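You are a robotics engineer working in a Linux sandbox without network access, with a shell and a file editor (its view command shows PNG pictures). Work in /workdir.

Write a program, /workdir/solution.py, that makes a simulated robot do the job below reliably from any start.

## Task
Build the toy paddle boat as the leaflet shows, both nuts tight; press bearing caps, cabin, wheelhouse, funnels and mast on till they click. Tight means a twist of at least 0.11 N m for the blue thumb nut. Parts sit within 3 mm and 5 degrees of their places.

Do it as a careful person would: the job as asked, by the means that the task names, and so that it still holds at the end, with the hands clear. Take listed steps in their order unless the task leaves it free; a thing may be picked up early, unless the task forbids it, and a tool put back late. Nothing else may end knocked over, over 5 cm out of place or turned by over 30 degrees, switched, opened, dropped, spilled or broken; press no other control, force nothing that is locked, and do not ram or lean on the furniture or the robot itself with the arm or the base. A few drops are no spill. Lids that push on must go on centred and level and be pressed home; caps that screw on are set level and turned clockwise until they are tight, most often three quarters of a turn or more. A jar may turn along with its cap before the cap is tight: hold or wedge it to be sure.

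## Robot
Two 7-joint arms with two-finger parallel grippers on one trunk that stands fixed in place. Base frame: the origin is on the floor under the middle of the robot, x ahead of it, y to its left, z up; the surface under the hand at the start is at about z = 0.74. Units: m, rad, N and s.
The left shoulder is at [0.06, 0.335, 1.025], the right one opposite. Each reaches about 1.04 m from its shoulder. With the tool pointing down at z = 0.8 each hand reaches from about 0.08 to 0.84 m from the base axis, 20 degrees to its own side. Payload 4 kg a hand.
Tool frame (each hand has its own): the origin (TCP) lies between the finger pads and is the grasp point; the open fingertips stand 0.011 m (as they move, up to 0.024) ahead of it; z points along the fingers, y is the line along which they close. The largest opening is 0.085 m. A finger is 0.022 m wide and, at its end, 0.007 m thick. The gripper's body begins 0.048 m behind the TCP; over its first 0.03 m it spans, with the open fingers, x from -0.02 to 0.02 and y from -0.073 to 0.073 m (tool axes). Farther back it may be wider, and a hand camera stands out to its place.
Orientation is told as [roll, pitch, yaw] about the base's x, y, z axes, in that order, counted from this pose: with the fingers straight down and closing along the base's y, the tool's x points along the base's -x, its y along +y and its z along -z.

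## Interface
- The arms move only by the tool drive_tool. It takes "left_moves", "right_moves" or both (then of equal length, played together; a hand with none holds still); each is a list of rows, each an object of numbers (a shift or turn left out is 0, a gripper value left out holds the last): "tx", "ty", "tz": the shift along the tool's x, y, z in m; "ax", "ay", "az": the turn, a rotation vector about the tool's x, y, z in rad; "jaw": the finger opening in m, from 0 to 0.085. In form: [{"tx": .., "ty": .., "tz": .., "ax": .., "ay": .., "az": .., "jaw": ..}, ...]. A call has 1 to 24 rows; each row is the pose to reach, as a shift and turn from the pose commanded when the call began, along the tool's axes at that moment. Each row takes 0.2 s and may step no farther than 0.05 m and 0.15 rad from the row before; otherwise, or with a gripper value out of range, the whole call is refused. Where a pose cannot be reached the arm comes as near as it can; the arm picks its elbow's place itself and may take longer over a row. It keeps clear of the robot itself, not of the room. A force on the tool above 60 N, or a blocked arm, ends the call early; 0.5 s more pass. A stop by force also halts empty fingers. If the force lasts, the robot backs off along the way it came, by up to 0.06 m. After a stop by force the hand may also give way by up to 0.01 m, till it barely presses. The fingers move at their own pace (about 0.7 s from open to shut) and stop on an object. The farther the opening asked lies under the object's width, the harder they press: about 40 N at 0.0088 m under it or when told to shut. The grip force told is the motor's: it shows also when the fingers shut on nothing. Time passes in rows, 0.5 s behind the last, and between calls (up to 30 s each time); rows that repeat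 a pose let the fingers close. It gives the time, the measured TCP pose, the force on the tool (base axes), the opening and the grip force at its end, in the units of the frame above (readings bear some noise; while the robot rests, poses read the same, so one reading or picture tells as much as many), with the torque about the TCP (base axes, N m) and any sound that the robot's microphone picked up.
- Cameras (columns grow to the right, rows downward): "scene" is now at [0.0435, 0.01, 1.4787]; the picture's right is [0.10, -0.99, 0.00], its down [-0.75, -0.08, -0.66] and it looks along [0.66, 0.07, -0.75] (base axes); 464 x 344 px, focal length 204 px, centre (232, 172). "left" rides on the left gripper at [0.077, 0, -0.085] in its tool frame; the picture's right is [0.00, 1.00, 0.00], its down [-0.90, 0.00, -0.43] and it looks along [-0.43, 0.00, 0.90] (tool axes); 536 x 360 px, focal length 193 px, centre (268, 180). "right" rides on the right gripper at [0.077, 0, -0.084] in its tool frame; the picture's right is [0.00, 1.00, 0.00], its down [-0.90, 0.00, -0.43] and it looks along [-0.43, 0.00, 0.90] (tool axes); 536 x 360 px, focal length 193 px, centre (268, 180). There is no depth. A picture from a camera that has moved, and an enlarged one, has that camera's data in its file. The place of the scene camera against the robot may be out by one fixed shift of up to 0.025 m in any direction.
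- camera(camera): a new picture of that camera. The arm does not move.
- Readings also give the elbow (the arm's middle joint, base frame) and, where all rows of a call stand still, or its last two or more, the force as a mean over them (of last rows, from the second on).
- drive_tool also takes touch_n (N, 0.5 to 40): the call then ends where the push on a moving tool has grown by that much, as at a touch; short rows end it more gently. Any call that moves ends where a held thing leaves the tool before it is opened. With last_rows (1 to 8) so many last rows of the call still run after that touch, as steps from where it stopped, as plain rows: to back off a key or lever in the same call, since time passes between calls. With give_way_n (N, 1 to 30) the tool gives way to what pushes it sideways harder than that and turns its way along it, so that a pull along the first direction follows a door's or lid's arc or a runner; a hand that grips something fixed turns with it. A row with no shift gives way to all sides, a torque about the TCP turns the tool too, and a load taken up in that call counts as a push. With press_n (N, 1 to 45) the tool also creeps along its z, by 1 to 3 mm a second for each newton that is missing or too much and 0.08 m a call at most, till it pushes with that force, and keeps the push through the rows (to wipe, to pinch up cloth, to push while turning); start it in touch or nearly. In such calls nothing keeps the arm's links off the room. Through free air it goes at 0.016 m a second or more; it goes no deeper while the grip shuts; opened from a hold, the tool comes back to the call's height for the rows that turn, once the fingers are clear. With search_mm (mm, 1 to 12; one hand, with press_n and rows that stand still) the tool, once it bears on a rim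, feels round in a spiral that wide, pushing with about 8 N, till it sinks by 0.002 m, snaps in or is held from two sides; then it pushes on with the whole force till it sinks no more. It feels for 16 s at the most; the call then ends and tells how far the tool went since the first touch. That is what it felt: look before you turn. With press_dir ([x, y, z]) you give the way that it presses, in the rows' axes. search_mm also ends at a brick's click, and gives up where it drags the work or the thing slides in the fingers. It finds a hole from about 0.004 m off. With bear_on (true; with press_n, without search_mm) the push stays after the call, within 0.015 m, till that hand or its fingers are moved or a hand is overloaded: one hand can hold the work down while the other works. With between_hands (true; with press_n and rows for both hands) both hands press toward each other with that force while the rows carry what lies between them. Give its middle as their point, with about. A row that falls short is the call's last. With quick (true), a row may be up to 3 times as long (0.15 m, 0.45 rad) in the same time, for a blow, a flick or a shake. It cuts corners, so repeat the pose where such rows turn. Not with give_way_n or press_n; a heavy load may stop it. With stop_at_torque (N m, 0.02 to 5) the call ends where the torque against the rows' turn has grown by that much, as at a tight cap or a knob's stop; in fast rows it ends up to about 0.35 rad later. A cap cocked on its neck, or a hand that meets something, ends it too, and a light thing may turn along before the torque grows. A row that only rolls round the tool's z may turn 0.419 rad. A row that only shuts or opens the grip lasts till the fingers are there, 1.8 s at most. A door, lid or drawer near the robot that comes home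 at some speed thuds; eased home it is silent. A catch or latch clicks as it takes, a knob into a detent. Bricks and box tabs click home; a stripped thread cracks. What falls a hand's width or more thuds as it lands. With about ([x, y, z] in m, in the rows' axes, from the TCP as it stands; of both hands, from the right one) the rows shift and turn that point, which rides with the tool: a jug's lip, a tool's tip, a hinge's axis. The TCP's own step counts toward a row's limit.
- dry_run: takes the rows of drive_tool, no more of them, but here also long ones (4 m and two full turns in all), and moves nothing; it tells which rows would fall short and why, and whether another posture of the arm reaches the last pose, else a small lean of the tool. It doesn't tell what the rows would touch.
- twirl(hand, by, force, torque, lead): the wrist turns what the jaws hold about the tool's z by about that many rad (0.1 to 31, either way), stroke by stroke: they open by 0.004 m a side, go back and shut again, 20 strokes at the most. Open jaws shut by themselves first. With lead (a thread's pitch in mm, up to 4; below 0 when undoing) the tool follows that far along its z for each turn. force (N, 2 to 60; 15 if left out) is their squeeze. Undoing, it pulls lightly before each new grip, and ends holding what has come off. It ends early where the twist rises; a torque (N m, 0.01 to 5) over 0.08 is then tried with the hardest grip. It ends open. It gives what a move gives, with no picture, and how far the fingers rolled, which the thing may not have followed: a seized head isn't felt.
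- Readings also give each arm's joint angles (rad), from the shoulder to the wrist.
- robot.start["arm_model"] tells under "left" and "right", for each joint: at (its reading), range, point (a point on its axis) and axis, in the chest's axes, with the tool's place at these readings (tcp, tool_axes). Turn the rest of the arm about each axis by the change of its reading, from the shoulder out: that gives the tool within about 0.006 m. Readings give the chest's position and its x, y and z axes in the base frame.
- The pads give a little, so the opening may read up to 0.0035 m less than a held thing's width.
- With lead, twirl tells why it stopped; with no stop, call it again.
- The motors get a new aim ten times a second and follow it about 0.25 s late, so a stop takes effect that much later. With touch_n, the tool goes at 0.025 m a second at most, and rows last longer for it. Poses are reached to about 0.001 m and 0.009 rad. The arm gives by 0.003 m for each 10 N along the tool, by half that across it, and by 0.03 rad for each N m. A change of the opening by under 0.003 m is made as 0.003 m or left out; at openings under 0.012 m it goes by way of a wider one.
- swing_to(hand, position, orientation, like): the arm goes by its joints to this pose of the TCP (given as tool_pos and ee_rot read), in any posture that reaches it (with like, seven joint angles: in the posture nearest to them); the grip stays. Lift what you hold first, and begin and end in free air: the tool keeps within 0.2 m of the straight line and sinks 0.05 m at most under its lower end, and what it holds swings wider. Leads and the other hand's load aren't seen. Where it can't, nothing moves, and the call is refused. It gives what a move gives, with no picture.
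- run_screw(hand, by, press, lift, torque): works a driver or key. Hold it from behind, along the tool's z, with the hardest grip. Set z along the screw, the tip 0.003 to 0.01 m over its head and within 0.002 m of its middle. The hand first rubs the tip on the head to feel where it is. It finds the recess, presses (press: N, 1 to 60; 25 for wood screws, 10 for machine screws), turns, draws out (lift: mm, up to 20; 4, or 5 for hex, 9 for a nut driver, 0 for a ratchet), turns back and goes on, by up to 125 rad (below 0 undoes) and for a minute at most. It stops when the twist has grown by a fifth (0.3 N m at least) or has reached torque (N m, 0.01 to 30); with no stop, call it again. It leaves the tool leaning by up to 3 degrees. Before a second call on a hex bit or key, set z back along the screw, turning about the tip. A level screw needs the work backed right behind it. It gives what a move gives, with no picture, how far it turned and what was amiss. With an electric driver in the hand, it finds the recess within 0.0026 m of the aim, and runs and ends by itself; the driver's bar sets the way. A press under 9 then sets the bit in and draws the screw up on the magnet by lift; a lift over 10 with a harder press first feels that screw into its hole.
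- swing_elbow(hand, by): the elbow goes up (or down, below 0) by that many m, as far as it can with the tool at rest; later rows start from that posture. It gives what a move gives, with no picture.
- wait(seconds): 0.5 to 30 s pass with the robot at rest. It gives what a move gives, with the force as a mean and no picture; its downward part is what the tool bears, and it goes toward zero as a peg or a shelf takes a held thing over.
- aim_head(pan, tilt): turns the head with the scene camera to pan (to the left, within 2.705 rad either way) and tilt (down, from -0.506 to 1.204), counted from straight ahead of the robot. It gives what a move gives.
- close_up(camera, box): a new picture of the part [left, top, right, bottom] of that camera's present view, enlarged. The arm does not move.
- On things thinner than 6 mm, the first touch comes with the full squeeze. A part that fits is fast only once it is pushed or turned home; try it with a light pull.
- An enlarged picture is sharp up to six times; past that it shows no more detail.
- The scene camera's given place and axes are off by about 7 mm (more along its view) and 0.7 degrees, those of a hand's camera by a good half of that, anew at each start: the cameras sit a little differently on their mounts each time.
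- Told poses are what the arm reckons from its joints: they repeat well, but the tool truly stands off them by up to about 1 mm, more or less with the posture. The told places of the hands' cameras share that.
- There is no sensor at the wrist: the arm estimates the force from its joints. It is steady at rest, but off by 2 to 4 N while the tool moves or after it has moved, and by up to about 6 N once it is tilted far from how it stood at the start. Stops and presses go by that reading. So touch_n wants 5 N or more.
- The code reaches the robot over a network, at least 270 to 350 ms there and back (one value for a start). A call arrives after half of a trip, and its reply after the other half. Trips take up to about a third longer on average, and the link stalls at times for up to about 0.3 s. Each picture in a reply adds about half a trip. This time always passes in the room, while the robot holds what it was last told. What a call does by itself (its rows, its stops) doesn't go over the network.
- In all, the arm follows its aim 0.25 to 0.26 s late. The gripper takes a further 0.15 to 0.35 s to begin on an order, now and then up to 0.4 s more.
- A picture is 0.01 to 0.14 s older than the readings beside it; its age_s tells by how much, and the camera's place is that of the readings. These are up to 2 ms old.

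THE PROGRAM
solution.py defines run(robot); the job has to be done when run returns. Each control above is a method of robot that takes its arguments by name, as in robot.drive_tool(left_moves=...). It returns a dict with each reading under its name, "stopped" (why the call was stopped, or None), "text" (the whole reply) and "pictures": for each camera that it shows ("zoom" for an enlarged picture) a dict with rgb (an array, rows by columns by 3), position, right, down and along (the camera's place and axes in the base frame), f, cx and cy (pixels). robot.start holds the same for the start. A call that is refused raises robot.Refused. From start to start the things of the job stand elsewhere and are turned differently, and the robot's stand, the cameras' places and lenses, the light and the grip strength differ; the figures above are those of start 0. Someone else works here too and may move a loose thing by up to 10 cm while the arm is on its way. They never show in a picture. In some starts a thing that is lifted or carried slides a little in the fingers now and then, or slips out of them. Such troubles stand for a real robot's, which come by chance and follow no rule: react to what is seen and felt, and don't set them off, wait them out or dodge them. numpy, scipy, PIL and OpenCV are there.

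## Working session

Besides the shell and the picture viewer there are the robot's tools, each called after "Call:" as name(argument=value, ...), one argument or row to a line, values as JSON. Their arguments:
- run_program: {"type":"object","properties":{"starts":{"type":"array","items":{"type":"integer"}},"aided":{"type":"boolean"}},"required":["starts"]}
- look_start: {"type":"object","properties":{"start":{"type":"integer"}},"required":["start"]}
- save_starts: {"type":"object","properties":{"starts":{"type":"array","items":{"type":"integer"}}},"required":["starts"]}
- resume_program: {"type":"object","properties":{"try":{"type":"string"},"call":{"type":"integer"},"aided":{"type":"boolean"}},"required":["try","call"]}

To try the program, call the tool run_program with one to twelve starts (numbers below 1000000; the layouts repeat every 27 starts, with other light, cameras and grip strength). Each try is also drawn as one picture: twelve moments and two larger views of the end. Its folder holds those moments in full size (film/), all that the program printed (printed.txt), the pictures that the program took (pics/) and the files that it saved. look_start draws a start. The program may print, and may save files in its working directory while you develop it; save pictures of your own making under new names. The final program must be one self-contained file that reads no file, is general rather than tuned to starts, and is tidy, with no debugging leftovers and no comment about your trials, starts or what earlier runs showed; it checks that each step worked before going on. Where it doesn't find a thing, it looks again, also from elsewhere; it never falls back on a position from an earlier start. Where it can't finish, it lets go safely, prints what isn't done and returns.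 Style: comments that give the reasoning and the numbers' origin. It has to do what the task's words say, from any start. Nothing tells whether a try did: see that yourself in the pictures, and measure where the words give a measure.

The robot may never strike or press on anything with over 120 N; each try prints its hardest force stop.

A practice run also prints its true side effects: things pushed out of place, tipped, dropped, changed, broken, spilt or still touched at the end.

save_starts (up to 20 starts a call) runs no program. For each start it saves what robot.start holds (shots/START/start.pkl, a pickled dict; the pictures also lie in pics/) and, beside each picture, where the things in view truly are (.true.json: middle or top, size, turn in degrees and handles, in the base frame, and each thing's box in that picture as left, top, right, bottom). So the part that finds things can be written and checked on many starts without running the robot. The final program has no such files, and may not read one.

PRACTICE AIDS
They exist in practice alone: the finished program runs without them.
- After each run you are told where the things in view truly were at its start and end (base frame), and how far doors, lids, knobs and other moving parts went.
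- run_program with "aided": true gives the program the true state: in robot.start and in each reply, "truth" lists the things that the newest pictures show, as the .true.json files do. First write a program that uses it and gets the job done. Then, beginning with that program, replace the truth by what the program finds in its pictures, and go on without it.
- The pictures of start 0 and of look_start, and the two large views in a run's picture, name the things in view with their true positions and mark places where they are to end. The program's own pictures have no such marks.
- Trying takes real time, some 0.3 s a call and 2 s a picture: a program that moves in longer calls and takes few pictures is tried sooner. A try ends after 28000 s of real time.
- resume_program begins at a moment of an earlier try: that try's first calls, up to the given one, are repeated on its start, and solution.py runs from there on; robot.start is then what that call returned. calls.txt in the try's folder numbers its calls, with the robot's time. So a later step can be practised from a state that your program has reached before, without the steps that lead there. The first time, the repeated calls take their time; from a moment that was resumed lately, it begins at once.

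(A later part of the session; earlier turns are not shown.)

```bash
cd /workdir && cat src/30_vision.py src/40_find.py
```

```text
# ---------------------------------------------------------------- pictures

class Picture:
    """A hand camera's picture with the camera's pose and the hand that blocks part of it."""

    def __init__(self, data, camera, tool, width, table_tint=None):
        self.rgb = data["rgb"].astype(np.float32)
        self.f, self.centre = data["f"], np.array([data["cx"], data["cy"]]) - 0.5
        self.size = np.array(self.rgb.shape[1::-1])
        self.camera, self.eye = camera, camera[:3, 3]
        self.tool, self.width = tool, width
        self.hand = Shape().add(gripper_shape(width), tool)
        self.table_tint = table_tint
        self._slopes = {}

    @cached_property
    def paints(self):
        return paint_map(self)

    def project(self, points):
        q = (points - self.eye) @ self.camera[:3, :3]
        return q[..., :2] / np.maximum(q[..., 2:], 1.0) * self.f + self.centre

    def on_level(self, pixels, z):
        """Where the rays through these pixels meet the level z."""
        q = (np.asarray(pixels, float) - self.centre) / self.f
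        rays = np.concatenate([q, np.ones_like(q[..., :1])], -1) @ self.camera[:3, :3].T
        return self.eye + rays * (z - self.eye[2]) / np.minimum(rays[..., 2:], -1e-3)

    def inside(self, pixels, border=3):
        return ((pixels >= border) & (pixels < self.size - 1 - border)).all(-1)

    def scale(self, point):
        """Pixels to the millimetre at a point."""
        return self.f / max((point - self.eye) @ self.camera[:3, 2], 1.0)

    def flow(self, points):
        """How the pixels of these points move as the points do (n x 2 x 3)."""
        q = (points - self.eye) @ self.camera[:3, :3]
        R = self.camera[:3, :3].T
        return (R[:2] - (q[:, :2] / q[:, 2:])[:, :, None] * R[2]) * (self.f / q[:, 2])[:, None, None]

    def edges(self, shape, T, blockers=None, border=3):
        """The edge points of a shape at pose T that show here, their pixels and their normals."""
        rows = shape.edges[shape.edges_seen(apply(inv(T), self.eye))]
        points = apply(T, rows[:, :3])
        keep = self.inside(self.project(points), border)
        for other in blockers if blockers is not None else [self.hand]:
            keep[keep] = ~other.hides(points[keep], self.eye, margin=0.6)
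        points, tangents = points[keep], rows[keep, 3:6] @ T[:3, :3].T
        along = np.einsum("nij,nj->ni", self.flow(points), tangents)
        keep = norm(along) > 0.25 * norm(self.flow(points)[:, 0])     # not edges seen end-on
        return points[keep], self.project(points[keep]), unit(along[keep]) @ [[0, 1], [-1, 0]]

    def slopes(self, blur):
        """The colour gradient's products xx, xy, yy, scaled so that a step reads as its height."""
        blur = round(max(blur, 0.8), 1)
        if blur not in self._slopes:
            soft = cv2.GaussianBlur(self.rgb, (0, 0), blur)
            gx, gy = (cv2.Sobel(soft, -1, *d, scale=blur * 2.5 / 8) for d in ((1, 0), (0, 1)))
            self._slopes[blur] = np.dstack([(gx * gx).sum(2), (gx * gy).sum(2), (gy * gy).sum(2)])
        return self._slopes[blur]

    def edge_score(self, pixels, normals, blur):
        """0 to 1: how clearly the picture has an edge of the right direction at each pixel."""
        index = np.clip(np.rint(pixels).astype(int), 0, self.size - 1)
        xx, xy, yy = np.moveaxis(self.slopes(blur)[index[..., 1], index[..., 0]], -1, 0)
        nx, ny = normals.T.astype(np.float32)
        across = xx * (nx * nx) + xy * (2 * nx * ny) + yy * (ny * ny)
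        step = np.maximum(np.sqrt(np.maximum(across, 0)) - np.sqrt(np.maximum(xx + yy - across, 0)), 0)
        return step / (step + 25) * self.inside(pixels, 0)

    def profiles(self, pixels, normals, reach):
        """Edges along each normal: the offsets tried, and each peak's strength and exact offset."""
        offsets = np.arange(-np.ceil(reach), np.ceil(reach) + 0.1, 0.5)
        line = pixels[:, None] + offsets[:, None] * normals[:, None]
        sideways = (normals @ [[0, 1], [-1, 0]])[:, None]
        colours = sum(cv2.remap(self.rgb, (line + k * sideways).astype(np.float32), None, cv2.INTER_LINEAR,
                                borderMode=cv2.BORDER_REPLICATE) for k in (-1.5, 0, 1.5)) / 3
        slope = 2 * norm(gaussian_filter1d(colours, 1.6, axis=1, order=1, mode="nearest"))
        before, here, after = slope[:, :-2], slope[:, 1:-1], slope[:, 2:]
        fine = 0.25 * (before - after) / np.minimum(before - 2 * here + after, -1e-6)
        return here * ((here > before) & (here >= after)), offsets[1:-1] + np.clip(fine, -0.5, 0.5)


class Guess:
    """A pose and its covariance: shifts (mm) of the pose's origin, then turns (rad), in base axes."""

    def __init__(self, T, spread, axes=np.eye(3)):
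        self.T = T
        spread = np.asarray(spread, float)
        both = np.kron(np.eye(2), axes)
        self.cov = both @ (np.diag(spread ** 2) if spread.ndim == 1 else spread) @ both.T
        self.support = 0.0

    @property
    def at(self):
        return self.T[:3, 3]

    def moved(self, step):
        T = pose(turn=step[3:]) @ self.T
        T[:3, 3] = self.at + step[:3]
        return T


def hunt(shape, poses, shifts, picture, blockers=None, step=1.0):
    """Of these poses, each moved by each shift, the one that suits the picture's edges best."""
    best = (-1.0, poses[0])
    blur = 0.6 * step * picture.scale(poses[0][:3, 3])
    for T in poses:
        points, _, normals = picture.edges(shape, T, blockers)
        if len(points) < 12:
            continue
        every = max(1, len(points) // 150)
        pixels = picture.project(points[::every] + shifts[:, None])
        scores = picture.edge_score(pixels, normals[::every], blur).mean(1)
        best = max(best, (scores.max(), shifted(T, shifts[scores.argmax()])), key=lambda b: b[0])
    return best[1]


def grid(*axes):
    """All shifts within (reach, step) along x, y and, if given, z."""
    axes = list(axes) + [(0, 1)] * (3 - len(axes))
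    spans = [np.arange(-np.floor(r / s), np.floor(r / s) + 1) * s for r, s in axes]
    return np.stack(np.meshgrid(*spans), -1).reshape(-1, 3)


def align(views, guess, start, capture):
    """Pull the edges of (shape, picture, blockers) views onto the pictures' edges.

    The search narrows from capture (mm) to about a pixel. Returns the step from the guess, the
    information that the pictures gave and the share of edge points that found their edge.
    """
    step = np.r_[start[:3, 3] - guess.at, turn_of(start @ inv(guess.T))]
    prior = np.linalg.inv(guess.cov)
    for narrow in (1.0, 0.5, 0.0):
        T, lines = guess.moved(step), []
        for shape, picture, blockers in views:
            points, pixels, normals = picture.edges(shape, T, blockers)
            if len(points) < 12:
                continue
            width = max(1.5, capture * narrow * picture.scale(points.mean(0)))
            push = np.einsum("ni,nij->nj", normals, picture.flow(points))
            jacobian = np.hstack([push, np.cross(points - T[:3, 3], push)])
            lines.append((jacobian, width) + picture.profiles(pixels, normals, 3 * width + 1))
        if not lines:
            return step, np.zeros((6, 6)), 0.0
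        here = step.copy()
        for tighten in (1.0, 1.0, 0.8, 0.65, 0.5):
            information, pull, found = np.zeros((6, 6)), np.zeros(6), []
            for jacobian, width, strength, offsets in lines:
                off = offsets - (jacobian @ (step - here))[:, None]
                sigma = max(1.2, width * tighten)
                pick = (np.arange(len(off)), (strength ** 0.7 * np.exp(-0.5 * (off / sigma) ** 2)).argmax(1))
                clear = strength[pick] ** 2 / (strength[pick] ** 2 + 6 ** 2)     # 6 levels/px: well over the grain
                weight = clear / (1 + (off[pick] / (0.6 * sigma)) ** 2) / 1.5 ** 2
                information += jacobian.T @ (jacobian * weight[:, None])
                pull += jacobian.T @ (weight * off[pick])
                found.append((np.abs(off[pick]) < 1.3) & (strength[pick] > 3.5))
            step = step + np.linalg.solve(information + prior, pull - prior @ step)
    return step, information, np.concatenate(found).mean()


def refine(shape, guess, picture, blockers=None, start=None, capture=0.8):
    """A better guess of a shape's pose from one more picture."""
    points = picture.edges(shape, guess.T, blockers)[0]
    if len(points) < 12:
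        return Guess(guess.T, guess.cov)
    # The camera's pose is good to 0.12 mm and 1 mrad. Distance shows only as size, and an
    # outline is good to some 0.04 mm a side, so small things tell their distance poorly.
    ray = points.mean(0) - picture.eye
    size = 3 * points.std(0).max()
    noise = np.diag([0.12 ** 2] * 3 + [0.001 ** 2] * 3)
    noise[:3, :3] += np.outer(ray, ray) * (0.08 / size) ** 2
    loose = Guess(guess.T, guess.cov + noise)
    step, information, support = align([(shape, picture, blockers)], loose, guess.T if start is None else start,
                                       capture)
    gain = guess.cov @ np.linalg.inv(loose.cov)
    known = np.linalg.solve(np.eye(6) + information @ noise, information)
    better = Guess(guess.moved(gain @ step), np.linalg.inv(np.linalg.inv(guess.cov) + known))
    better.support = support
    return better


# ---------------------------------------------------------------- finding things

TABLE_Z = 740.0
WORK_AREA = np.array([[515, -560], [1090, 660]])     # the table's top as far as a part can be

# How many there are; the paint that gives it away, with that patch's height and size; the turn
# after which it looks the same again (0: round); and its rank: a piece of a large thing can pass
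# for a small thing, so where two claim one place the lower rank wins.
Kind = namedtuple("Kind", "count paint height size period rank")
KINDS = {
    "hull": Kind(1, RED, 20, 110, 2 * np.pi, 0),
    "deck": Kind(1, CREAM, 6, 110, 2 * np.pi, 1),
    "wheel": Kind(1, YELLOW, 40, 50, np.pi, 2),
    "cabin": Kind(1, WHITE, 30, 55, 2 * np.pi, 2),
    "float": Kind(1, ORANGE, 22, 40, np.pi, 3),
    "ring": Kind(1, ORANGE, 8, 45, 0, 3),
    "wheelhouse": Kind(1, WHITE, 27, 32, 2 * np.pi, 3),
    "funnel": Kind(2, BLACK, 35, 24, 0, 4),
    "nut": Kind(2, BLUE, 12, 20, 0, 4),
    "mast": Kind(1, YELLOW, 10, 16, 0, 4),
    "purple sailor": Kind(1, PURPLE, 12, 12, 0, 4),
    "green sailor": Kind(1, GREEN, 12, 12, 0, 4),
    "cap": Kind(2, BLACK, 9, 18, np.pi, 4),
    "weight": Kind(2, STEEL, 20, 24, 0, 5),
}


def paint_map(picture):
    """The paint of each pixel (ANY where it is none of the kit's).

    Light and colour cast are taken out by comparing with the table, which fills most of a
    view. The limits lie midway between the hues and strengths measured on the parts.
    """
    logs = np.log(cv2.GaussianBlur(picture.rgb, (0, 0), 0.8) + 8)
    tint = logs[..., ::2] - logs[..., 1:2]
    pixels = np.stack(np.meshgrid(*(np.arange(2, n, 5) for n in picture.size)), -1).reshape(-1, 2)
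    ground = picture.on_level(pixels, TABLE_Z)
    keep = ((ground[:, :2] > WORK_AREA[0]) & (ground[:, :2] < WORK_AREA[1])).all(1)
    keep[keep] = ~picture.hand.hides(ground[keep], picture.eye)
    u, v = pixels[keep if keep.sum() > 50 else slice(None)].T
    table = picture.table_tint if picture.table_tint is not None else np.median(tint[v, u], 0)
    for radius in (0.15, 0.08, 0.06):
        near = norm(tint[v, u] - table) < radius
        if near.sum() > 30:
            table = tint[v, u][near].mean(0)
    picture.table_tint = table
    level = np.median(logs[v, u][near] if near.sum() > 30 else logs[v, u], 0)
    a, b = np.moveaxis(tint - table, -1, 0)
    hue, strength, bright = np.degrees(np.arctan2(b, a)), np.hypot(a, b), (logs - level).max(2)
    paints = np.full(hue.shape, ANY, np.uint8)
    paints[(strength < 0.18) & (bright > min(0.17, np.log(258) - level.min() - 0.02))] = WHITE
    paints[(strength < 0.35) & (bright < -0.5)] = BLACK
    paints[(hue > -80) & (hue < -35) & (strength > 0.17) & (bright > -0.25)] = CREAM
    for paint, low, high, least in ((RED, -27, 15, 0.45), (ORANGE, -69, -27, 0.5), (YELLOW, -100, -69, 0.45),
                                    (GREEN, -170, -105, 0.22), (BLUE, 105, 165, 0.24), (PURPLE, 30, 90, 0.22)):
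        paints[(hue > low) & (hue < high) & (strength > least)] = paint
    return paints


def spots(picture, paint, height, size):
    """Where on the table something of this paint and size may stand, likeliest first."""
    if paint == STEEL:      # it mirrors the room and has no colour: go by the round edge of its top
        corners = picture.on_level(picture.size * np.array([[0, 0], [0, 1], [1, 0], [1, 1]]), TABLE_Z + height)
        low = np.maximum(corners[:, :2].min(0), WORK_AREA[0])
        high = np.minimum(corners[:, :2].max(0), WORK_AREA[1])
        if (high - low).min() < size:
            return np.zeros((0, 3))
        ground = np.stack(np.meshgrid(*map(np.arange, low, high), [TABLE_Z + height]), -1)[:, :, 0]
        above = cv2.remap(picture.rgb, picture.project(ground).astype(np.float32), None, cv2.INTER_LINEAR)
        gx, gy = (cv2.Sobel(cv2.GaussianBlur(above, (0, 0), 1), -1, *d) / 3 for d in ((1, 0), (0, 1)))
        heat = 0
        for angle in np.arange(24) * np.pi / 12:
            c, s = np.cos(angle), np.sin(angle)
            step = np.maximum(norm(gx * c + gy * s) - norm(gx * s - gy * c), 0)
            heat += np.roll(step / (step + 25) / 24, np.rint(-11.5 * np.array([s, c])).astype(int), (0, 1))
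        span, least = size, 0.25
    else:
        span = size * picture.f / (picture.eye[2] - TABLE_Z - height)
        heat, least = cv2.GaussianBlur((picture.paints == paint).astype(np.float32), (0, 0), 0.3 * span), 0.2
    window = np.ones((int(span / 2) | 1,) * 2, np.uint8)
    v, u = np.nonzero((heat > least) & (heat == cv2.dilate(heat, window)))
    order = np.argsort(-heat[v, u])
    v, u = v[order], u[order]
    places = ground[v, u] if paint == STEEL else picture.on_level(np.column_stack([u, v]), TABLE_Z + height)
    kept = []
    for place in places[((places[:, :2] > WORK_AREA[0]) & (places[:, :2] < WORK_AREA[1])).all(1)]:
        if all(norm(place - other) > size / 2 for other in kept):
            kept.append(place)
    return np.array(kept).reshape(-1, 3)


def likeness(shape, paint, T, picture, blockers):
    """How well a picture bears out a shape at pose T, by its edges and its paints: 0 to 1.

    None if too little of it, or of the paint that gives it away, would show here to tell.
    """
    eye = apply(inv(T), picture.eye)
    _, pixels, normals = picture.edges(shape, T, blockers)
    if len(pixels) < 0.55 * len(shape.edges_seen(eye)):
        return None
    scores = picture.edge_score(pixels, normals, 0.5 * picture.scale(T[:3, 3]))
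    # A real thing has edges all round; a shadow or a corner of something else has a weak side.
    around = np.argsort(np.arctan2(*(pixels - pixels.mean(0)).T))
    score = (scores.mean() + min(scores[side].mean() for side in np.array_split(around, 5))) / 2
    skin = shape.skin[shape.skin[:, 6] != ANY]
    skin = skin[::1 + len(skin) // 1500]
    facing = (unit(eye - skin[:, :3]) * skin[:, 3:6]).sum(1)
    points = apply(T, skin[:, :3])
    shown = (facing > 0.3) & picture.inside(picture.project(points))
    shown[shown] = ~shape.hides(skin[shown, :3], eye)
    for other in blockers:
        shown[shown] = ~other.hides(points[shown], picture.eye)
    u, v = np.rint(picture.project(points[shown])).astype(int).T
    wanted, seen, facing = skin[shown, 6], picture.paints[v, u], facing[shown]
    if facing[wanted == paint].sum() < 4:       # under 36 mm2
        return None
    # Pale paints in the shade look like the table, and steel looks like whatever it mirrors.
    right = (seen == wanted) | (np.isin(wanted, (WHITE, CREAM, STEEL)) & np.isin(seen, (WHITE, CREAM, ANY)))
    for each in np.unique(wanted):
        weight = facing * (wanted == each)
        if each == paint or weight.sum() > 0.25 * facing.sum():
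            score *= min(1.0, (right * weight).sum() / weight.sum() / 0.6) ** 2
    return score


def settle(shape, period, T, picture, blockers, reach, any_heading=False):
    """The pose on the table, within reach of T, that suits the picture best."""
    radius = norm(shape.edges[:, :2]).max()
    step = max(1.2, radius / 22, 0.8 / picture.scale(T[:3, 3]))
    if period and any_heading:
        poses = [T @ flat(yaw=turn) for turn in np.linspace(0, period, int(period * radius / (2.5 * step)), False)]
        T = hunt(shape, poses, grid((reach, 1.5 * step), (reach, 1.5 * step)), picture, blockers, 1.5 * step)
        reach = 2 * step
    poses = [T @ flat(yaw=k * step / radius) for k in (range(-2, 3) if period else [0])]
    T = hunt(shape, poses, grid((reach, step), (reach, step)), picture, blockers, step)
    guess = Guess(T, [3, 3, 0.3, 1e-4, 1e-4, 0.08 if period else 1e-4])
    return guess.moved(align([(shape, picture, blockers)], guess, T, step)[0])


def find_leaflet(pictures):
    """The leaflet's pose, from its long straight edges in wide pictures of the table's far side."""
    best = (-1.0, None)
    shifts = grid((150, 6), (260, 6))
    for yaw in np.arange(-0.6, 0.61, 0.03):
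        T, scores = flat(940, 50, TABLE_Z, yaw), 0
        for picture in pictures:
            points, _, normals = picture.edges(LEAFLET, T)
            scores += picture.edge_score(picture.project(points + shifts[:, None]), normals, 1.5).sum(1)
        best = max(best, (scores.max(), shifted(T, shifts[scores.argmax()])), key=lambda b: b[0])
    return best[1]


class Thing:
    """Something that stands on the table."""

    def __init__(self, kind, shape, T, score=1.0):
        self.kind, self.shape, self.T, self.score = kind, shape, T, score

    @property
    def at(self):
        return self.T[:3, 3]

    @property
    def points(self):
        return apply(self.T, self.shape.cloud)

    @property
    def body(self):
        return Shape().add(self.shape, self.T, solids_only=True)

    def overlaps(self, other):
        outlines = (cv2.convexHull(t.points[:, :2].astype(np.float32)) for t in (self, other))
        return cv2.intersectConvexConvex(*outlines)[0] > 25


class Table:
    """All that has been seen on the table. The boat counts as one thing, the hull."""
    SURE = 0.23     # parts score 0.4 to 0.7, dull steel down to 0.25, the bare table under 0.1

    def __init__(self, leaflet):
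        self.leaflet = Thing("leaflet", LEAFLET, leaflet)
        self.things = []
        self.shapes = dict(SHAPES)
        self.left = {kind: KINDS[kind].count for kind in KINDS}

    def of_kind(self, kind):
        """The things of a kind that are still to be fitted, as far as they have been found."""
        return sorted((t for t in self.things if t.kind == kind), key=lambda t: -t.score)[:self.left[kind]]

    def points(self, but=None):
        """Points all over the things, and one far off so that there always is one."""
        return np.vstack([t.points for t in self.things if t is not but] + [(0, 0, TABLE_Z)])

    def blockers(self, picture, near, things):
        """What may stand between the camera and a place."""
        around = [t.body for t in things if norm(t.at - near) < 120 + norm(t.shape.cloud).max()]
        return [picture.hand, self.leaflet.body] + around

    def mark(self, kind):
        """The paint that gives a kind away, with that patch's height and size."""
        if kind == "hull" and not self.left["deck"]:
            return CREAM, RIM, KINDS[kind].size
        return KINDS[kind].paint, KINDS[kind].height, KINDS[kind].size

    def judge(self, thing, picture, reach, any_heading=False):
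        """The thing as this picture shows it near its place, or None if the picture can't tell."""
        if not picture.inside(picture.project(thing.points)).any():
            return None
        blockers = self.blockers(picture, thing.at, [t for t in self.things if t is not thing and not t.overlaps(thing)])
        T = settle(thing.shape, KINDS[thing.kind].period, thing.T, picture, blockers, reach, any_heading)
        score = likeness(thing.shape, self.mark(thing.kind)[0], T, picture, blockers)
        return None if score is None else Thing(thing.kind, thing.shape, T, score)

    def update(self, picture, kinds=KINDS):
        """Drop what the picture no longer shows, then explain whatever else it does show."""
        for thing in list(self.things):
            seen = self.judge(thing, picture, 4) if thing.kind in kinds else None
            if seen and seen.score < 0.7 * self.SURE:
                self.things.remove(thing)
            elif seen and seen.score > 0.9 * thing.score:
                thing.T, thing.score = seen.T, seen.score
        for kind in (k for k in KINDS if k in kinds and self.left[k]):
            paint, height, size = self.mark(kind)
            places = spots(picture, paint, height, size)
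            known = [t.body for t in self.things if t.kind == kind or KINDS[t.kind].rank < KINDS[kind].rank]
            for blocker in [picture.hand, self.leaflet.body] + known:
                places = places[~blocker.hides(places, picture.eye, margin=2.0)]
            for x, y, _ in places[:5]:
                seen = self.judge(Thing(kind, self.shapes[kind], flat(x, y, TABLE_Z)), picture, 8 + size / 4, True)
                if seen and seen.score > self.SURE and not seen.overlaps(self.leaflet):
                    rivals = [t for t in self.things if t.overlaps(seen)]
                    if all((KINDS[kind].rank, -seen.score) < (KINDS[t.kind].rank, -t.score) for t in rivals):
                        self.things = [t for t in self.things if t not in rivals] + [seen]
        for kind in KINDS:      # more than the kit has: the clearly weaker ones are shadows
            least = 0.8 * min((t.score for t in self.of_kind(kind)), default=np.inf)
            self.things = [t for t in self.things if t.kind != kind or t.score >= least]
```

```bash
cd /workdir && cat src/50_hand.py src/60_plan.py dev/full.py dev/harness.py tools/mk.sh tools/res.sh tools/shots.py tools/slides.py tools/ed.py
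```

```text
# ---------------------------------------------------------------- hands

class Trouble(Exception):
    """A step did not work out."""


def tool_pose(at, yaw, tilt=0.0):
    """A tool pointing down with its camera towards yaw; tilt swings the fingers that way too."""
    return flat(*at, yaw) @ pose(turn=(0, -tilt, 0)) @ pose(turn=(np.pi, 0, 0))


class Hand:
    """One arm with its gripper and camera. Every move starts from the measured pose."""
    LEAN = 0.15

    def __init__(self, robot, side):
        self.robot, self.side = robot, side
        self.sign = 1 if side == "left" else -1
        model = robot.start["arm_model"][side]
        joints = np.array(model["point"]) * 1000 + np.array(robot.start["chest position"]) * 1000
        self.shoulder = joints[1]
        self.span = norm(joints[3] - joints[1]) + norm(joints[5] - joints[3])
        self.wrist_back = 1000 * norm(np.subtract(model["point"][5], model["tcp"]))
        self.roll_sign = np.sign(np.dot(model["axis"][6], np.array(model["tool_axes"])[:, 2]))
        self.sound = ""             # all that was heard during this hand's moves
        self.read(robot.start)
        told = robot.start["pictures"][side]
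        camera = pose(np.array(told["position"]) * 1000)
        camera[:3, :3] = Rotation.from_matrix(np.array([told[k] for k in ("right", "down", "along")]).T).as_matrix()
        self.mount = inv(self.T) @ camera
        self.lens = {k: told[k] for k in ("f", "cx", "cy")}
        self.frame = np.array(told["rgb"].shape[1::-1])
        self.table_tint = None      # the table's colour as this camera sees it
        self.load = None            # the part in the fingers
        self.home = None            # where it was taken from

    def read(self, reply):
        side = self.side
        self.T = pose(np.array(reply[side + "_tool_pos"]) * 1000)
        self.T[:3, :3] = Rotation.from_euler("xyz", reply[side + "_ee_rot"]).as_matrix() @ np.diag([-1, 1, -1])
        self.aim = self.T
        self.width = reply[side + "_width"] * 1000
        self.squeeze = reply[side + "_grasp_force"]
        self.joints = np.array(reply[side + "_joint angles"])
        self.stopped = reply["stopped"]
        self.sound += str(reply.get("heard", ""))

    @property
    def at(self):
        return self.T[:3, 3]

    @property
    def clicked(self):
        return "snap" in self.sound or "click" in self.sound

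    def spare_reach(self, T):
        """How much farther the arm could stretch with the tool at T."""
        return self.span - norm(T[:3, 3] - self.wrist_back * T[:3, 2] - self.shoulder)

    def outward(self, T):
        """The heading from the shoulder to T: with the camera that way the last joint is mid-range."""
        return np.arctan2(*(T[:3, 3] - self.shoulder)[1::-1])

    def drive(self, poses, jaw=None, **options):
        """One drive_tool call through these poses."""
        rows = []
        for T in poses:
            step = inv(self.aim) @ T
            values = np.r_[step[:3, 3] / 1000, turn_of(step)]
            rows.append(dict(zip(("tx", "ty", "tz", "ax", "ay", "az"), values.tolist())))
            if jaw is not None:
                rows[-1]["jaw"] = float(np.clip(jaw, 0, 85)) / 1000
        self.read(self.robot.drive_tool(**{self.side + "_moves": rows}, **options))
        # Rows count from the commanded pose, which isn't told. The tool lands within some 0.4 mm
        # of it, so after a plain move the last row tells more about it than the reading does.
        miss = inv(poses[-1]) @ self.T
        if not self.stopped and "press_n" not in options and norm(miss[:3, 3]) < 1.8 and norm(turn_of(miss)) < 0.012:
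            self.aim = poses[-1] @ pose(0.4 * miss[:3, 3], 0.4 * turn_of(miss))

    def line(self, T, step):
        """Poses along the straight way to T, step (mm) and at most 0.14 rad apart.

        The wrist rolls whichever way round keeps its last joint off the stop.
        """
        way = inv(self.aim) @ T
        quat = Rotation.from_matrix(way[:3, :3]).as_quat()
        roll = wrap(2 * np.arctan2(quat[2], quat[3]))
        lean = turn_of(way @ pose(turn=(0, 0, -roll)))
        if abs(self.joints[6] + self.roll_sign * roll) > np.pi and abs(roll) > 0.5:
            roll -= 2 * np.pi * np.sign(roll)
        count = int(np.ceil(max(norm(way[:3, 3]) / step, np.hypot(roll, norm(lean)) / 0.14, 1)))
        return [self.aim @ pose(way[:3, 3] * s, lean * s) @ pose(turn=(0, 0, roll * s))
                for s in np.arange(1, count + 1) / count]

    def move(self, T, jaw=None, step=40.0, **options):
        """Go straight to T; raises Trouble if the tool does not get there."""
        for _ in range(8):
            poses = self.line(T, step)
            self.drive(poses[:20] + [T] * (len(poses) <= 20), jaw, **options)
            if self.stopped:
                raise Trouble(f"the {self.side} hand was stopped: {self.stopped}")
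            if norm(self.at - T[:3, 3]) < 2.5 and norm(turn_of(inv(self.T) @ T)) < 0.02:
                return
        raise Trouble(f"the {self.side} hand can't reach {np.round(T[:3, 3])}")

    def creep(self, T, force, step=1.5):
        """Ease straight to T; True if the tool touched something before it got there."""
        poses = self.line(T, step)
        while poses:
            self.drive(poses[:22] + [T] * (len(poses) <= 22), touch_n=force)
            if self.stopped:
                return True
            poses = poses[22:]
        return False

    def set_jaw(self, width):
        aim = self.aim
        self.drive([aim] * 3, width)
        self.aim = aim

    def press(self, force, rows=6, **options):
        """Push down with this force.

        An outstretched arm that is pushed straight down slides outwards, so the push leans in.
        """
        way = unit(-UP - self.LEAN * unit((self.at - self.shoulder) * (1, 1, 0)))
        self.drive([self.aim] * rows, press_n=force, press_dir=(way @ self.aim[:3, :3]).tolist(), **options)

    def look(self, points=None, most=6.0):
        """A picture; with points, the largest close-up that holds them all."""
        if points is None:
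            data = self.robot.camera(camera=self.side)["pictures"][self.side]
        else:
            q = apply(inv(self.T @ self.mount), points)
            pixels = q[:, :2] / np.maximum(q[:, 2:], 1.0) * self.lens["f"] + [self.lens["cx"], self.lens["cy"]]
            low, high = np.clip(pixels.min(0), 0, self.frame), np.clip(pixels.max(0), 0, self.frame)
            size = self.frame * np.clip(((high - low + 8) / self.frame).max(), 1 / most, 0.98)
            corner = np.clip((low + high - size) / 2, 0, self.frame - size)
            box = np.rint(np.r_[corner, corner + size]).astype(int).tolist()
            data = self.robot.close_up(camera=self.side, box=box)["pictures"]["zoom"]
        return Picture(data, self.T @ self.mount, self.T, self.width, self.table_tint)

    def calibrate(self):
        """Find where the camera really sits by looking at the hand's own finger pads.

        The told mount is several millimetres off; the pads, wide open and nearly shut, give it
        to about 0.1 mm at the fingertips, which is where it matters.
        """
        pads = pads_shape(self.width)
        wide = self.look(apply(self.T, pads.edges[:, :3]), most=2.0)
        coarse = hunt(pads, [self.T], grid((14, 1.4), (14, 1.4), (14, 1.4)), wide, [], 1.4)
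        guess = Guess(self.T, [6, 6, 6, 0.012, 0.012, 0.012])
        step = align([(pads, wide, [])], guess, coarse, capture=1.5)[0]
        self.mount = inv(guess.moved(step)) @ self.T @ self.mount
        views = []
        for width, sides in ((85, (-1, 1)), (25, (0,))):
            self.set_jaw(width)
            pads = pads_shape(self.width)
            for side in sides:
                points = pads.edges[pads.edges[:, 1] * side >= 0, :3]
                picture = self.look(apply(self.T, points))
                picture.camera, picture.eye = self.mount, self.mount[:3, 3]     # work in the tool frame
                views.append((pads, picture, []))
        guess = Guess(np.eye(4), [2, 2, 2, 0.012, 0.012, 0.012])
        step, _, support = align(views, guess, guess.T, capture=0.8)
        self.mount = inv(guess.moved(step)) @ self.mount
        return support


# ---------------------------------------------------------------- choosing a grip

# width: between the pads; turns: headings of the tool against the part (0 and pi close across
# it); point: the point of the part that is held; low: how far over the part's underside the
# fingertips end; ahead: offsets of the pads towards the camera
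Grip = namedtuple("Grip", "width turns point low ahead", defaults=[(0.0,)])
ROUND, ACROSS, ALONG = tuple(np.arange(24) * np.pi / 12), (0.0, np.pi), (np.pi / 2, -np.pi / 2)
GRIPS = {
    "hull": [Grip(2.9, ACROSS, (-45, y, 31), 24) for y in (-46.5, 46.5)],       # by a side wall
    "weight": [Grip(24.0, ROUND, (0, 0, 15), 9)],                               # over the 6 mm pocket
    "float": [Grip(35.7, ACROSS, (0, 0, 20), 12), Grip(41.8, ALONG, (0, 0, 21), 15)],
    "wheel": [Grip(48.4, ACROSS, (0, 0, 47), 41)],                              # over the arms' pegs
    "cap": [Grip(29.8, ALONG, (0, 0, 7), 2.5, (-4.5, 4.5))],                    # off-centre, to miss the wheel
    "deck": [Grip(61.9, ALONG, (BLOCK_X, 0, 9), 4.8), Grip(45.9, ACROSS, (BLOCK_X + 8, 0, 9), 4.8)],
    "nut": [Grip(21.6, ROUND, (0, 0, 9), 4)],
    "purple sailor": [Grip(17.4, ROUND, (0, 0, 8), 3)],
    "green sailor": [Grip(17.4, ROUND, (0, 0, 8), 3)],
    "ring": [Grip(34.0, ROUND, (0, 0, 5), 1.7)],
    "cabin": [Grip(51.9, ACROSS, (0, 0, 22), 12), Grip(67.9, ALONG, (0, 0, 27), 21)],
    "wheelhouse": [Grip(37.9, ACROSS, (0, 0, 26), 17), Grip(31.9, ALONG, (1, 0, 26), 17)],      # by its roof
    "funnel": [Grip(20.8, ROUND, (0, 0, 34), 27)],                              # by its band
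    "mast": [Grip(18.2, ROUND, (0, 0, 5), 1.7)],
}
DECKED_HULL_GRIPS = [Grip(45.9, ACROSS, (BLOCK_X, 0, RIM + 9), RIM + 4.8)]      # by the deck's block
TILTS = (0.0, 0.15, 0.3, 0.45, 0.6)
Plan = namedtuple("Plan", "cost hand thing grip opening take put")      # take, put: the tool against the part


def grip_pose(grip, turn, tilt=0.0, ahead=0.0):
    """The tool's pose in the part's frame."""
    # The pad's lowest point is on its 4.8 mm corner, 6.2 mm off its middle line.
    tips = 4.8 + (grip.point[2] - grip.low - 4.8 - 6.2 * abs(np.sin(tilt))) / np.cos(tilt)
    T = tool_pose(np.add(grip.point, (ahead * np.cos(turn), ahead * np.sin(turn), 0)), turn, tilt)
    return T @ pose((0, 0, tips - tip_ahead(grip.width)))


def clearance(T, width, points, most=10.0):
    """The gap between the hand at T and the nearest of these points."""
    q = apply(inv(T), points)
    boxes = gripper_boxes(width)
    q = q[((q > boxes[:, 0].min(0) - most) & (q < boxes[:, 1].max(0) + most)).all(1)].astype(np.float32)
    for low, high in boxes.astype(np.float32):
        most = norm(np.maximum(np.maximum(low - q, q - high), 0)).min(initial=most)
    return most


def hand_points(T, width):
    """Points all through the hand at T, for the other hand to keep clear of."""
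    share = grid((1, 0.5), (1, 0.5), (1, 0.5)) / 2 + 0.5
    return apply(T, np.vstack([low + share * (high - low) for low, high in gripper_boxes(width)]))


def strain(hand, T):
    """How awkward a pose is for an arm; infinite if it is out of its range."""
    spare = min(hand.spare_reach(T), hand.spare_reach(shifted(T, (0, 0, 70))))
    roll = abs(wrap(yaw_of(T) - hand.outward(T)))
    if spare < 8 or roll > 2.4:
        return np.inf
    return max(0, 60 - spare) / 12 + roll ** 2 / 2


def stance_cost(hand, T, width, points, leaflet):
    """What speaks against coming straight down to T with the jaws this far open."""
    cost = strain(hand, T)
    if np.isfinite(cost):
        tips = apply(T, [(x, 0, tip_ahead(width) - 1.5) for x in (-9, 9)])[:, 2].min() - 1.5
        points = points[points[:, 2] > tips - 1.0]
        gap = min(clearance(shifted(T, (0, 0, up)), width, points) for up in (0, 20))
        gap = min([gap] + [clearance(shifted(T, (0, 0, up)), width, leaflet, 20) - 8 for up in (0, 70)])
        cost += np.inf if gap < 1.0 else 12 / gap
    return cost


def plan_move(hands, thing, goal, table, grips=None):
    """The easiest way for one hand to take a thing and set it at the goal pose, or None."""
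    others = table.points(but=thing)
    ends = [(T, others[norm(others[:, :2] - T[:2, 3]) < 170]) for T in (thing.T, goal)]
    leaflet, period = table.leaflet.points, KINDS[thing.kind].period
    best = None
    for tilt, hand, (choice, grip) in product(TILTS, hands, enumerate(grips or GRIPS[thing.kind])):
        for ahead, (room, penalty) in product(grip.ahead, ((12, 0), (6, 3))):
            base = 6 * tilt + penalty + 0.5 * choice
            if best and base >= best.cost:
                continue
            holds = [grip_pose(grip, turn, tilt, ahead) for turn in grip.turns]
            take, put = (np.array([stance_cost(hand, T @ hold, grip.width + extra, points, leaflet) for hold in holds])
                         for (T, points), extra in zip(ends, (room, 5)))
            costs = base + take[:, None] + put
            if period > np.pi:      # only a part that looks the same when turned may be put down turned
                costs[~np.eye(len(holds), dtype=bool)] = np.inf
            i, j = np.unravel_index(costs.argmin(), costs.shape)
            if costs[i, j] < (best.cost if best else np.inf):
                best = Plan(costs[i, j], hand, thing, grip, grip.width + room, holds[i], holds[j])
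    return best


def plan_relay(hands, thing, goal, table):
    """A plan and a free place on the table from where one hand can finish, or None."""
    radius = norm(thing.shape.cloud[:, :2]).max()
    others = cKDTree(np.vstack([table.points(but=thing), table.leaflet.points])[:, :2])
    places = grid((100, 20), (360, 20)) + (WORK_AREA[0, 0] + 135 + radius, 0, TABLE_Z)
    places = places[others.query(places[:, :2])[0] > radius + 30]
    places = places[np.argsort(norm(places - (WORK_AREA[0, 0], 0, TABLE_Z)))]
    rest = copy(table)
    rest.things = [t for t in table.things if t is not thing]
    for place, turn in product(places[:60:12], (0, 0.8, -0.8, 1.6, -1.6) if KINDS[thing.kind].period else (0,)):
        T = flat(*place, yaw_of(thing.T) + turn)
        plan = plan_move(hands, Thing(thing.kind, thing.shape, T), goal, rest) and plan_move(hands, thing, T, table)
        if plan:
            return plan, T
    return None


def stud_reach(hands, T):
    """The reach that the left and the right arm have to spare straight over the stud on their side."""
    studs = sorted(apply(T, [(x, 0, 70) for x in STUDS]), key=lambda p: -p[1])
    return np.array([hand.spare_reach(pose(stud, (np.pi, 0, 0))) for hand, stud in zip(hands, studs)])


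def plan_berth(hands, boat, table):
    """Where to slide the boat, along a free way, so that its studs are in easy reach."""
    others = np.vstack([table.points(but=boat)[::7], table.leaflet.points])
    others = others[(norm(others[:, :2] - boat.at[:2]) < 380) & (others[:, 2] < TABLE_Z + 80)]
    low, high = boat.shape.cloud[:, :2].min(0), boat.shape.cloud[:, :2].max(0)

    def gap(T):
        q = apply(inv(T), others)[:, :2]
        return norm(np.maximum(np.maximum(low - q, q - high), 0)).min(initial=40)

    def cost(step):
        short = np.maximum(60 - stud_reach(hands, slid(step)), 0)
        return (short ** 2).sum() / 40 + 0.05 * norm(step[:2]) + 15 * abs(step[2])

    def slid(step):
        return shifted(boat.T, (step[0], step[1], 0)) @ flat(yaw=step[2])

    least, best = min(15, gap(boat.T) - 1), (np.inf, boat.T)
    for price, step in sorted(((cost(s), s) for s in grid((150, 10), (100, 10), (0.46, 0.15))), key=lambda c: c[0]):
        if price > best[0]:
            break
        gaps = [gap(slid(share * step)) for share in np.linspace(0.2, 1, 5)]
        if min(gaps) > least and apply(slid(step), PLAN @ np.eye(2, 3))[:, 0].min() > WORK_AREA[0, 0] + 40:
            best = min(best, (price + 40 - gaps[-1], slid(step)), key=lambda b: b[0])
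    return best[1]
def go(b,first=0,last=99):
    for k,step in list(enumerate(STEPS))[first:last]:
        note('=== step',k,step.kind)
        b.persist(b.fit,step)
        if step.fit=='screw':
            save(b,'nut set %d'%k);b.persist(b.tighten,step)
        save(b,'step %d'%k)
    for h in b.hands:b.park(h)
def run(robot):
    if STATE:
        b=restore(robot);go(b,len(b.fitted)-1)
    else:
        b=Builder(robot);b.get_ready();b.survey();save(b,'survey');b.persist(b.shift_boat);go(b)


# ======== development harness (not in the final program) ========
import pickle, time, traceback
np.set_printoptions(precision=2, suppress=True, linewidth=220)
SHOTS = []
def log(*a):
    with open('log.txt', 'a') as f: print(*a, file=f)
class Spy:
    def __init__(s, robot):
        s._r = robot; s.start = robot.start; s.Refused = robot.Refused; s.n = 0; s.truth = robot.start.get('truth'); s.calls=[]
    def __getattr__(s, name):
        def call(**kw):
            r = getattr(s._r, name)(**kw); s.n += 1
            if r.get('truth'): s.truth = r['truth']
            s.calls.append((name,kw,{k:v for k,v in r.items() if k!='pictures'}))
            if name not in ('camera', 'close_up'):
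                side = kw.get('hand') or ('right' if 'right_moves' in kw else 'left')
                extra = [l for l in r['text'].split('\n') if not l.startswith(('left_', 'right_', 'chest', 'head', 'time_s', 'left joints', 'right joints'))]
                opts = {k: v for k, v in kw.items() if not k.endswith('_moves') and k not in('hand','press_dir')}
                rows = kw.get(side + '_moves')
                if rows: opts['n'] = len(rows); opts['d'] = [round(rows[-1].get(k, 0) * 1000, 1) for k in ('tx', 'ty', 'tz', 'az')]; opts['jaw'] = rows[-1].get('jaw')
                log('  #%d' % (s.n+BASE), side[0], name[:5], *['%s=%s'%kv for kv in opts.items() if kv[1] is not None], '->', np.array(r[side + '_tool_pos']) * 1000, 'F', r[side + '_contact_force'], 'Tz', r[side + '_torque'][2], 'w', round(r[side + '_width'] * 1000, 1), r[side + '_grasp_force'], (r['stopped'] or '')[:60], [e[:300] for e in extra if not e.startswith('stopped in')] or '')
            return r
        return call
_look = Hand.look
def look(self, *a, **k):
    p = _look(self, *a, **k)
    SHOTS.append(dict(rgb=p.rgb.astype('u1'), f=p.f, cx=p.centre[0] + .5, cy=p.centre[1] + .5, camera=p.camera, tool=p.tool, width=p.width, hand=self.side, tag='#%d' % (self.robot.n+BASE), truth=self.robot.truth))
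    log('  #%d picture %d zoom %.1f' % (self.robot.n+BASE, len(SHOTS) - 1, p.f / 193.4)); p.index = len(SHOTS) - 1
    return p
Hand.look = look
_run = run
def run(robot):
    spy = Spy(robot)
    try: _run(spy)
    except BaseException:
        log(traceback.format_exc()); print(traceback.format_exc()[-400:])
    finally:
        pickle.dump(SHOTS, open('shots.pkl', 'wb')); pickle.dump(spy.calls, open('calls.pkl', 'wb'))
def note(*a): log('*',*[round(float(x),3) if isinstance(x,(float,np.floating)) else x for x in a])
def trace(p,shape,T,blockers):
    SHOTS[p.index].setdefault('marks',[]).append(p.edges(shape,T,blockers)[1].astype('f4'))
def save(b,name):
    "checkpoint for resume_program"
    st=dict(hands=[{k:v for k,v in vars(h).items() if k not in('robot','load')} for h in b.hands],fitted=b.fitted,left=b.table.left,leaflet=b.table.leaflet.T,
        things=[(t.kind,t.T,t.score) for t in b.table.things],loads=[h.load and (h.load.kind,h.load.T) for h in b.hands],extra=getattr(b,'extra',None),
        more={k:v for k,v in vars(b).items() if k not in('robot','hands','table','fitted','extra')})
    n=b.robot.n+BASE;pickle.dump(st,open('ck_%d.pkl'%n,'wb'));log('== checkpoint',name,'call',n)
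def restore(robot):
    import base64
    st=pickle.loads(base64.b64decode(STATE));b=Builder.__new__(Builder);b.robot=robot;b.hands=[]
    for d,l in zip(st['hands'],st['loads']):
        h=Hand.__new__(Hand);vars(h).update(d);h.robot=robot;h.aim=d.get('aim',d['T']);h.load=l and Thing(l[0],SHAPES[l[0]],l[1]);b.hands.append(h)
    b.fitted=st['fitted'];b.table=Table(st['leaflet']);b.table.left=st['left'];b.extra=st['extra'];vars(b).update(st['more'])
    whole=Shape()
    for k,T in b.fitted: whole.add(SHAPES[k],T)
    b.table.shapes['hull']=whole
    b.table.things=[Thing(k,b.table.shapes[k],T,s) for k,T,s in st['things']]
    return b
STATE=None;BASE=0
#!/bin/bash
# mk.sh [experiment.py]: development build of solution.py
cd /workdir; cat src/[0-9]*.py "$@" dev/harness.py > solution.py; python3 -m py_compile solution.py
#!/bin/bash
# res.sh RUN CALL exp.py : development build that resumes from a checkpoint
cd /workdir; cat src/[0-9]*.py $3 dev/harness.py > solution.py
echo "STATE='$(base64 -w0 runs/$1/ck_$2.pkl)';BASE=$2" >> solution.py; python3 -m py_compile solution.py
import sys,pickle,numpy as np,cv2
# usage: shots.py run cols scale idx...   (pictures are shown turned by 180 degrees)
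S=pickle.load(open(f'/workdir/runs/{sys.argv[1]}/shots.pkl','rb'))
cols=int(sys.argv[2]);sc=float(sys.argv[3])
idx=[]
for a in sys.argv[4:]:
    if ':' in a: i,j=a.split(':');idx+=list(range(int(i),min(int(j),len(S))))
    else: idx.append(int(a))
ims=[]
for i in idx:
    im=np.zeros((360,536,3),np.uint8);x=S[i]['rgb'][:360,:536];im[:x.shape[0],:x.shape[1]]=x
    im=cv2.resize(im,None,fx=sc,fy=sc,interpolation=cv2.INTER_CUBIC if sc>1 else cv2.INTER_AREA)
    for m,c in zip(S[i].get('marks',[]),((0,255,0),(255,0,255),(0,255,255))):
        for q in m: im[min(int((q[1]+.5)*sc),im.shape[0]-1),min(int((q[0]+.5)*sc),im.shape[1]-1)]=c
    cv2.putText(im,f"{i} {S[i]['tag']}",(4,16),0,0.55,(255,255,0),1);ims.append(im)
while len(ims)%cols: ims.append(ims[0]*0)
cv2.imwrite('/workdir/view/a.png',np.vstack([np.hstack(ims[i:i+cols]) for i in range(0,len(ims),cols)])[:,:,::-1])
print(len(S))
import pickle,sys,numpy as np
from scipy.spatial.transform import Rotation
np.set_printoptions(precision=1,suppress=True,linewidth=200)
for run in sys.argv[1:]:
    st={};ref={};out=[]
    for i,(n,kw,r) in enumerate(pickle.load(open(f'/workdir/runs/{run}/calls.pkl','rb'))):
        for s in ('left','right'):
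            if s+'_tool_pos' in r and s+'_width' in r:
                st[s]=(np.array(r[s+'_tool_pos'])*1e3,Rotation.from_euler('xyz',r[s+'_ee_rot']),r[s+'_width']*1e3,r[s+'_grasp_force'])
                if st[s][3]<8: ref.pop(s,None)
        if r.get('stopped') and 'force on the tool changed' not in r['stopped'] and 'twist' not in r['stopped']: out.append(f'#{i+1} STOP '+r['stopped'][:150])
        if r.get('heard') and 'snap' not in r['heard']: out.append(f'#{i+1} HEARD '+r['heard'])
        if n in('close_up','camera') and kw['camera'] in st:
            s=kw['camera'];p,R,w,f=st[s]
            if f<8 or w<5: continue
            ts=[t for t in r.get('truth') or [] if 'centre' in t]
            if s in ref: ts=[t for t in ts if t['name']==ref[s][0]]
            else: ts=[t for t in ts if 'hull' not in t['name']]
            if not ts: continue
            t=min(ts,key=lambda t:np.linalg.norm(np.array(t['centre'])*1e3-p))
            q=R.inv().apply(np.array(t['centre'])*1e3-p);y=t['yaw']-np.degrees(R.as_euler('xyz')[2])
            if s not in ref: ref[s]=(t['name'],q,y)
            elif np.linalg.norm(q-ref[s][1])>1.5: out.append(f"#{i+1} {t['name']} slid {q-ref[s][1]} yaw {(y-ref[s][2]+180)%360-180:.0f} w {w:.1f} { {k:v for k,v in t.items() if k not in ('name','centre','size','yaw','box')} }");ref[s]=(t['name'],q,y)
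    print(run,*out,sep='\n   ')
def sub(f,a,b):
    f='/workdir/'+f;s=open(f).read(); assert s.count(a)==1,(f,a,s.count(a)); open(f,'w').write(s.replace(a,b))
def between(f,a,b,new):
    "replace from the start of a up to the start of b"
    f='/workdir/'+f;s=open(f).read();assert s.count(a)==1,(a,s.count(a));i=s.index(a);j=s.index(b,i+1) if b else len(s);open(f,'w').write(s[:i]+new+s[j:])
G,P,V,F,H,L,B=['src/'+n for n in ('10_geometry.py','20_parts.py','30_vision.py','40_find.py','50_hand.py','60_plan.py','70_build.py')]
```

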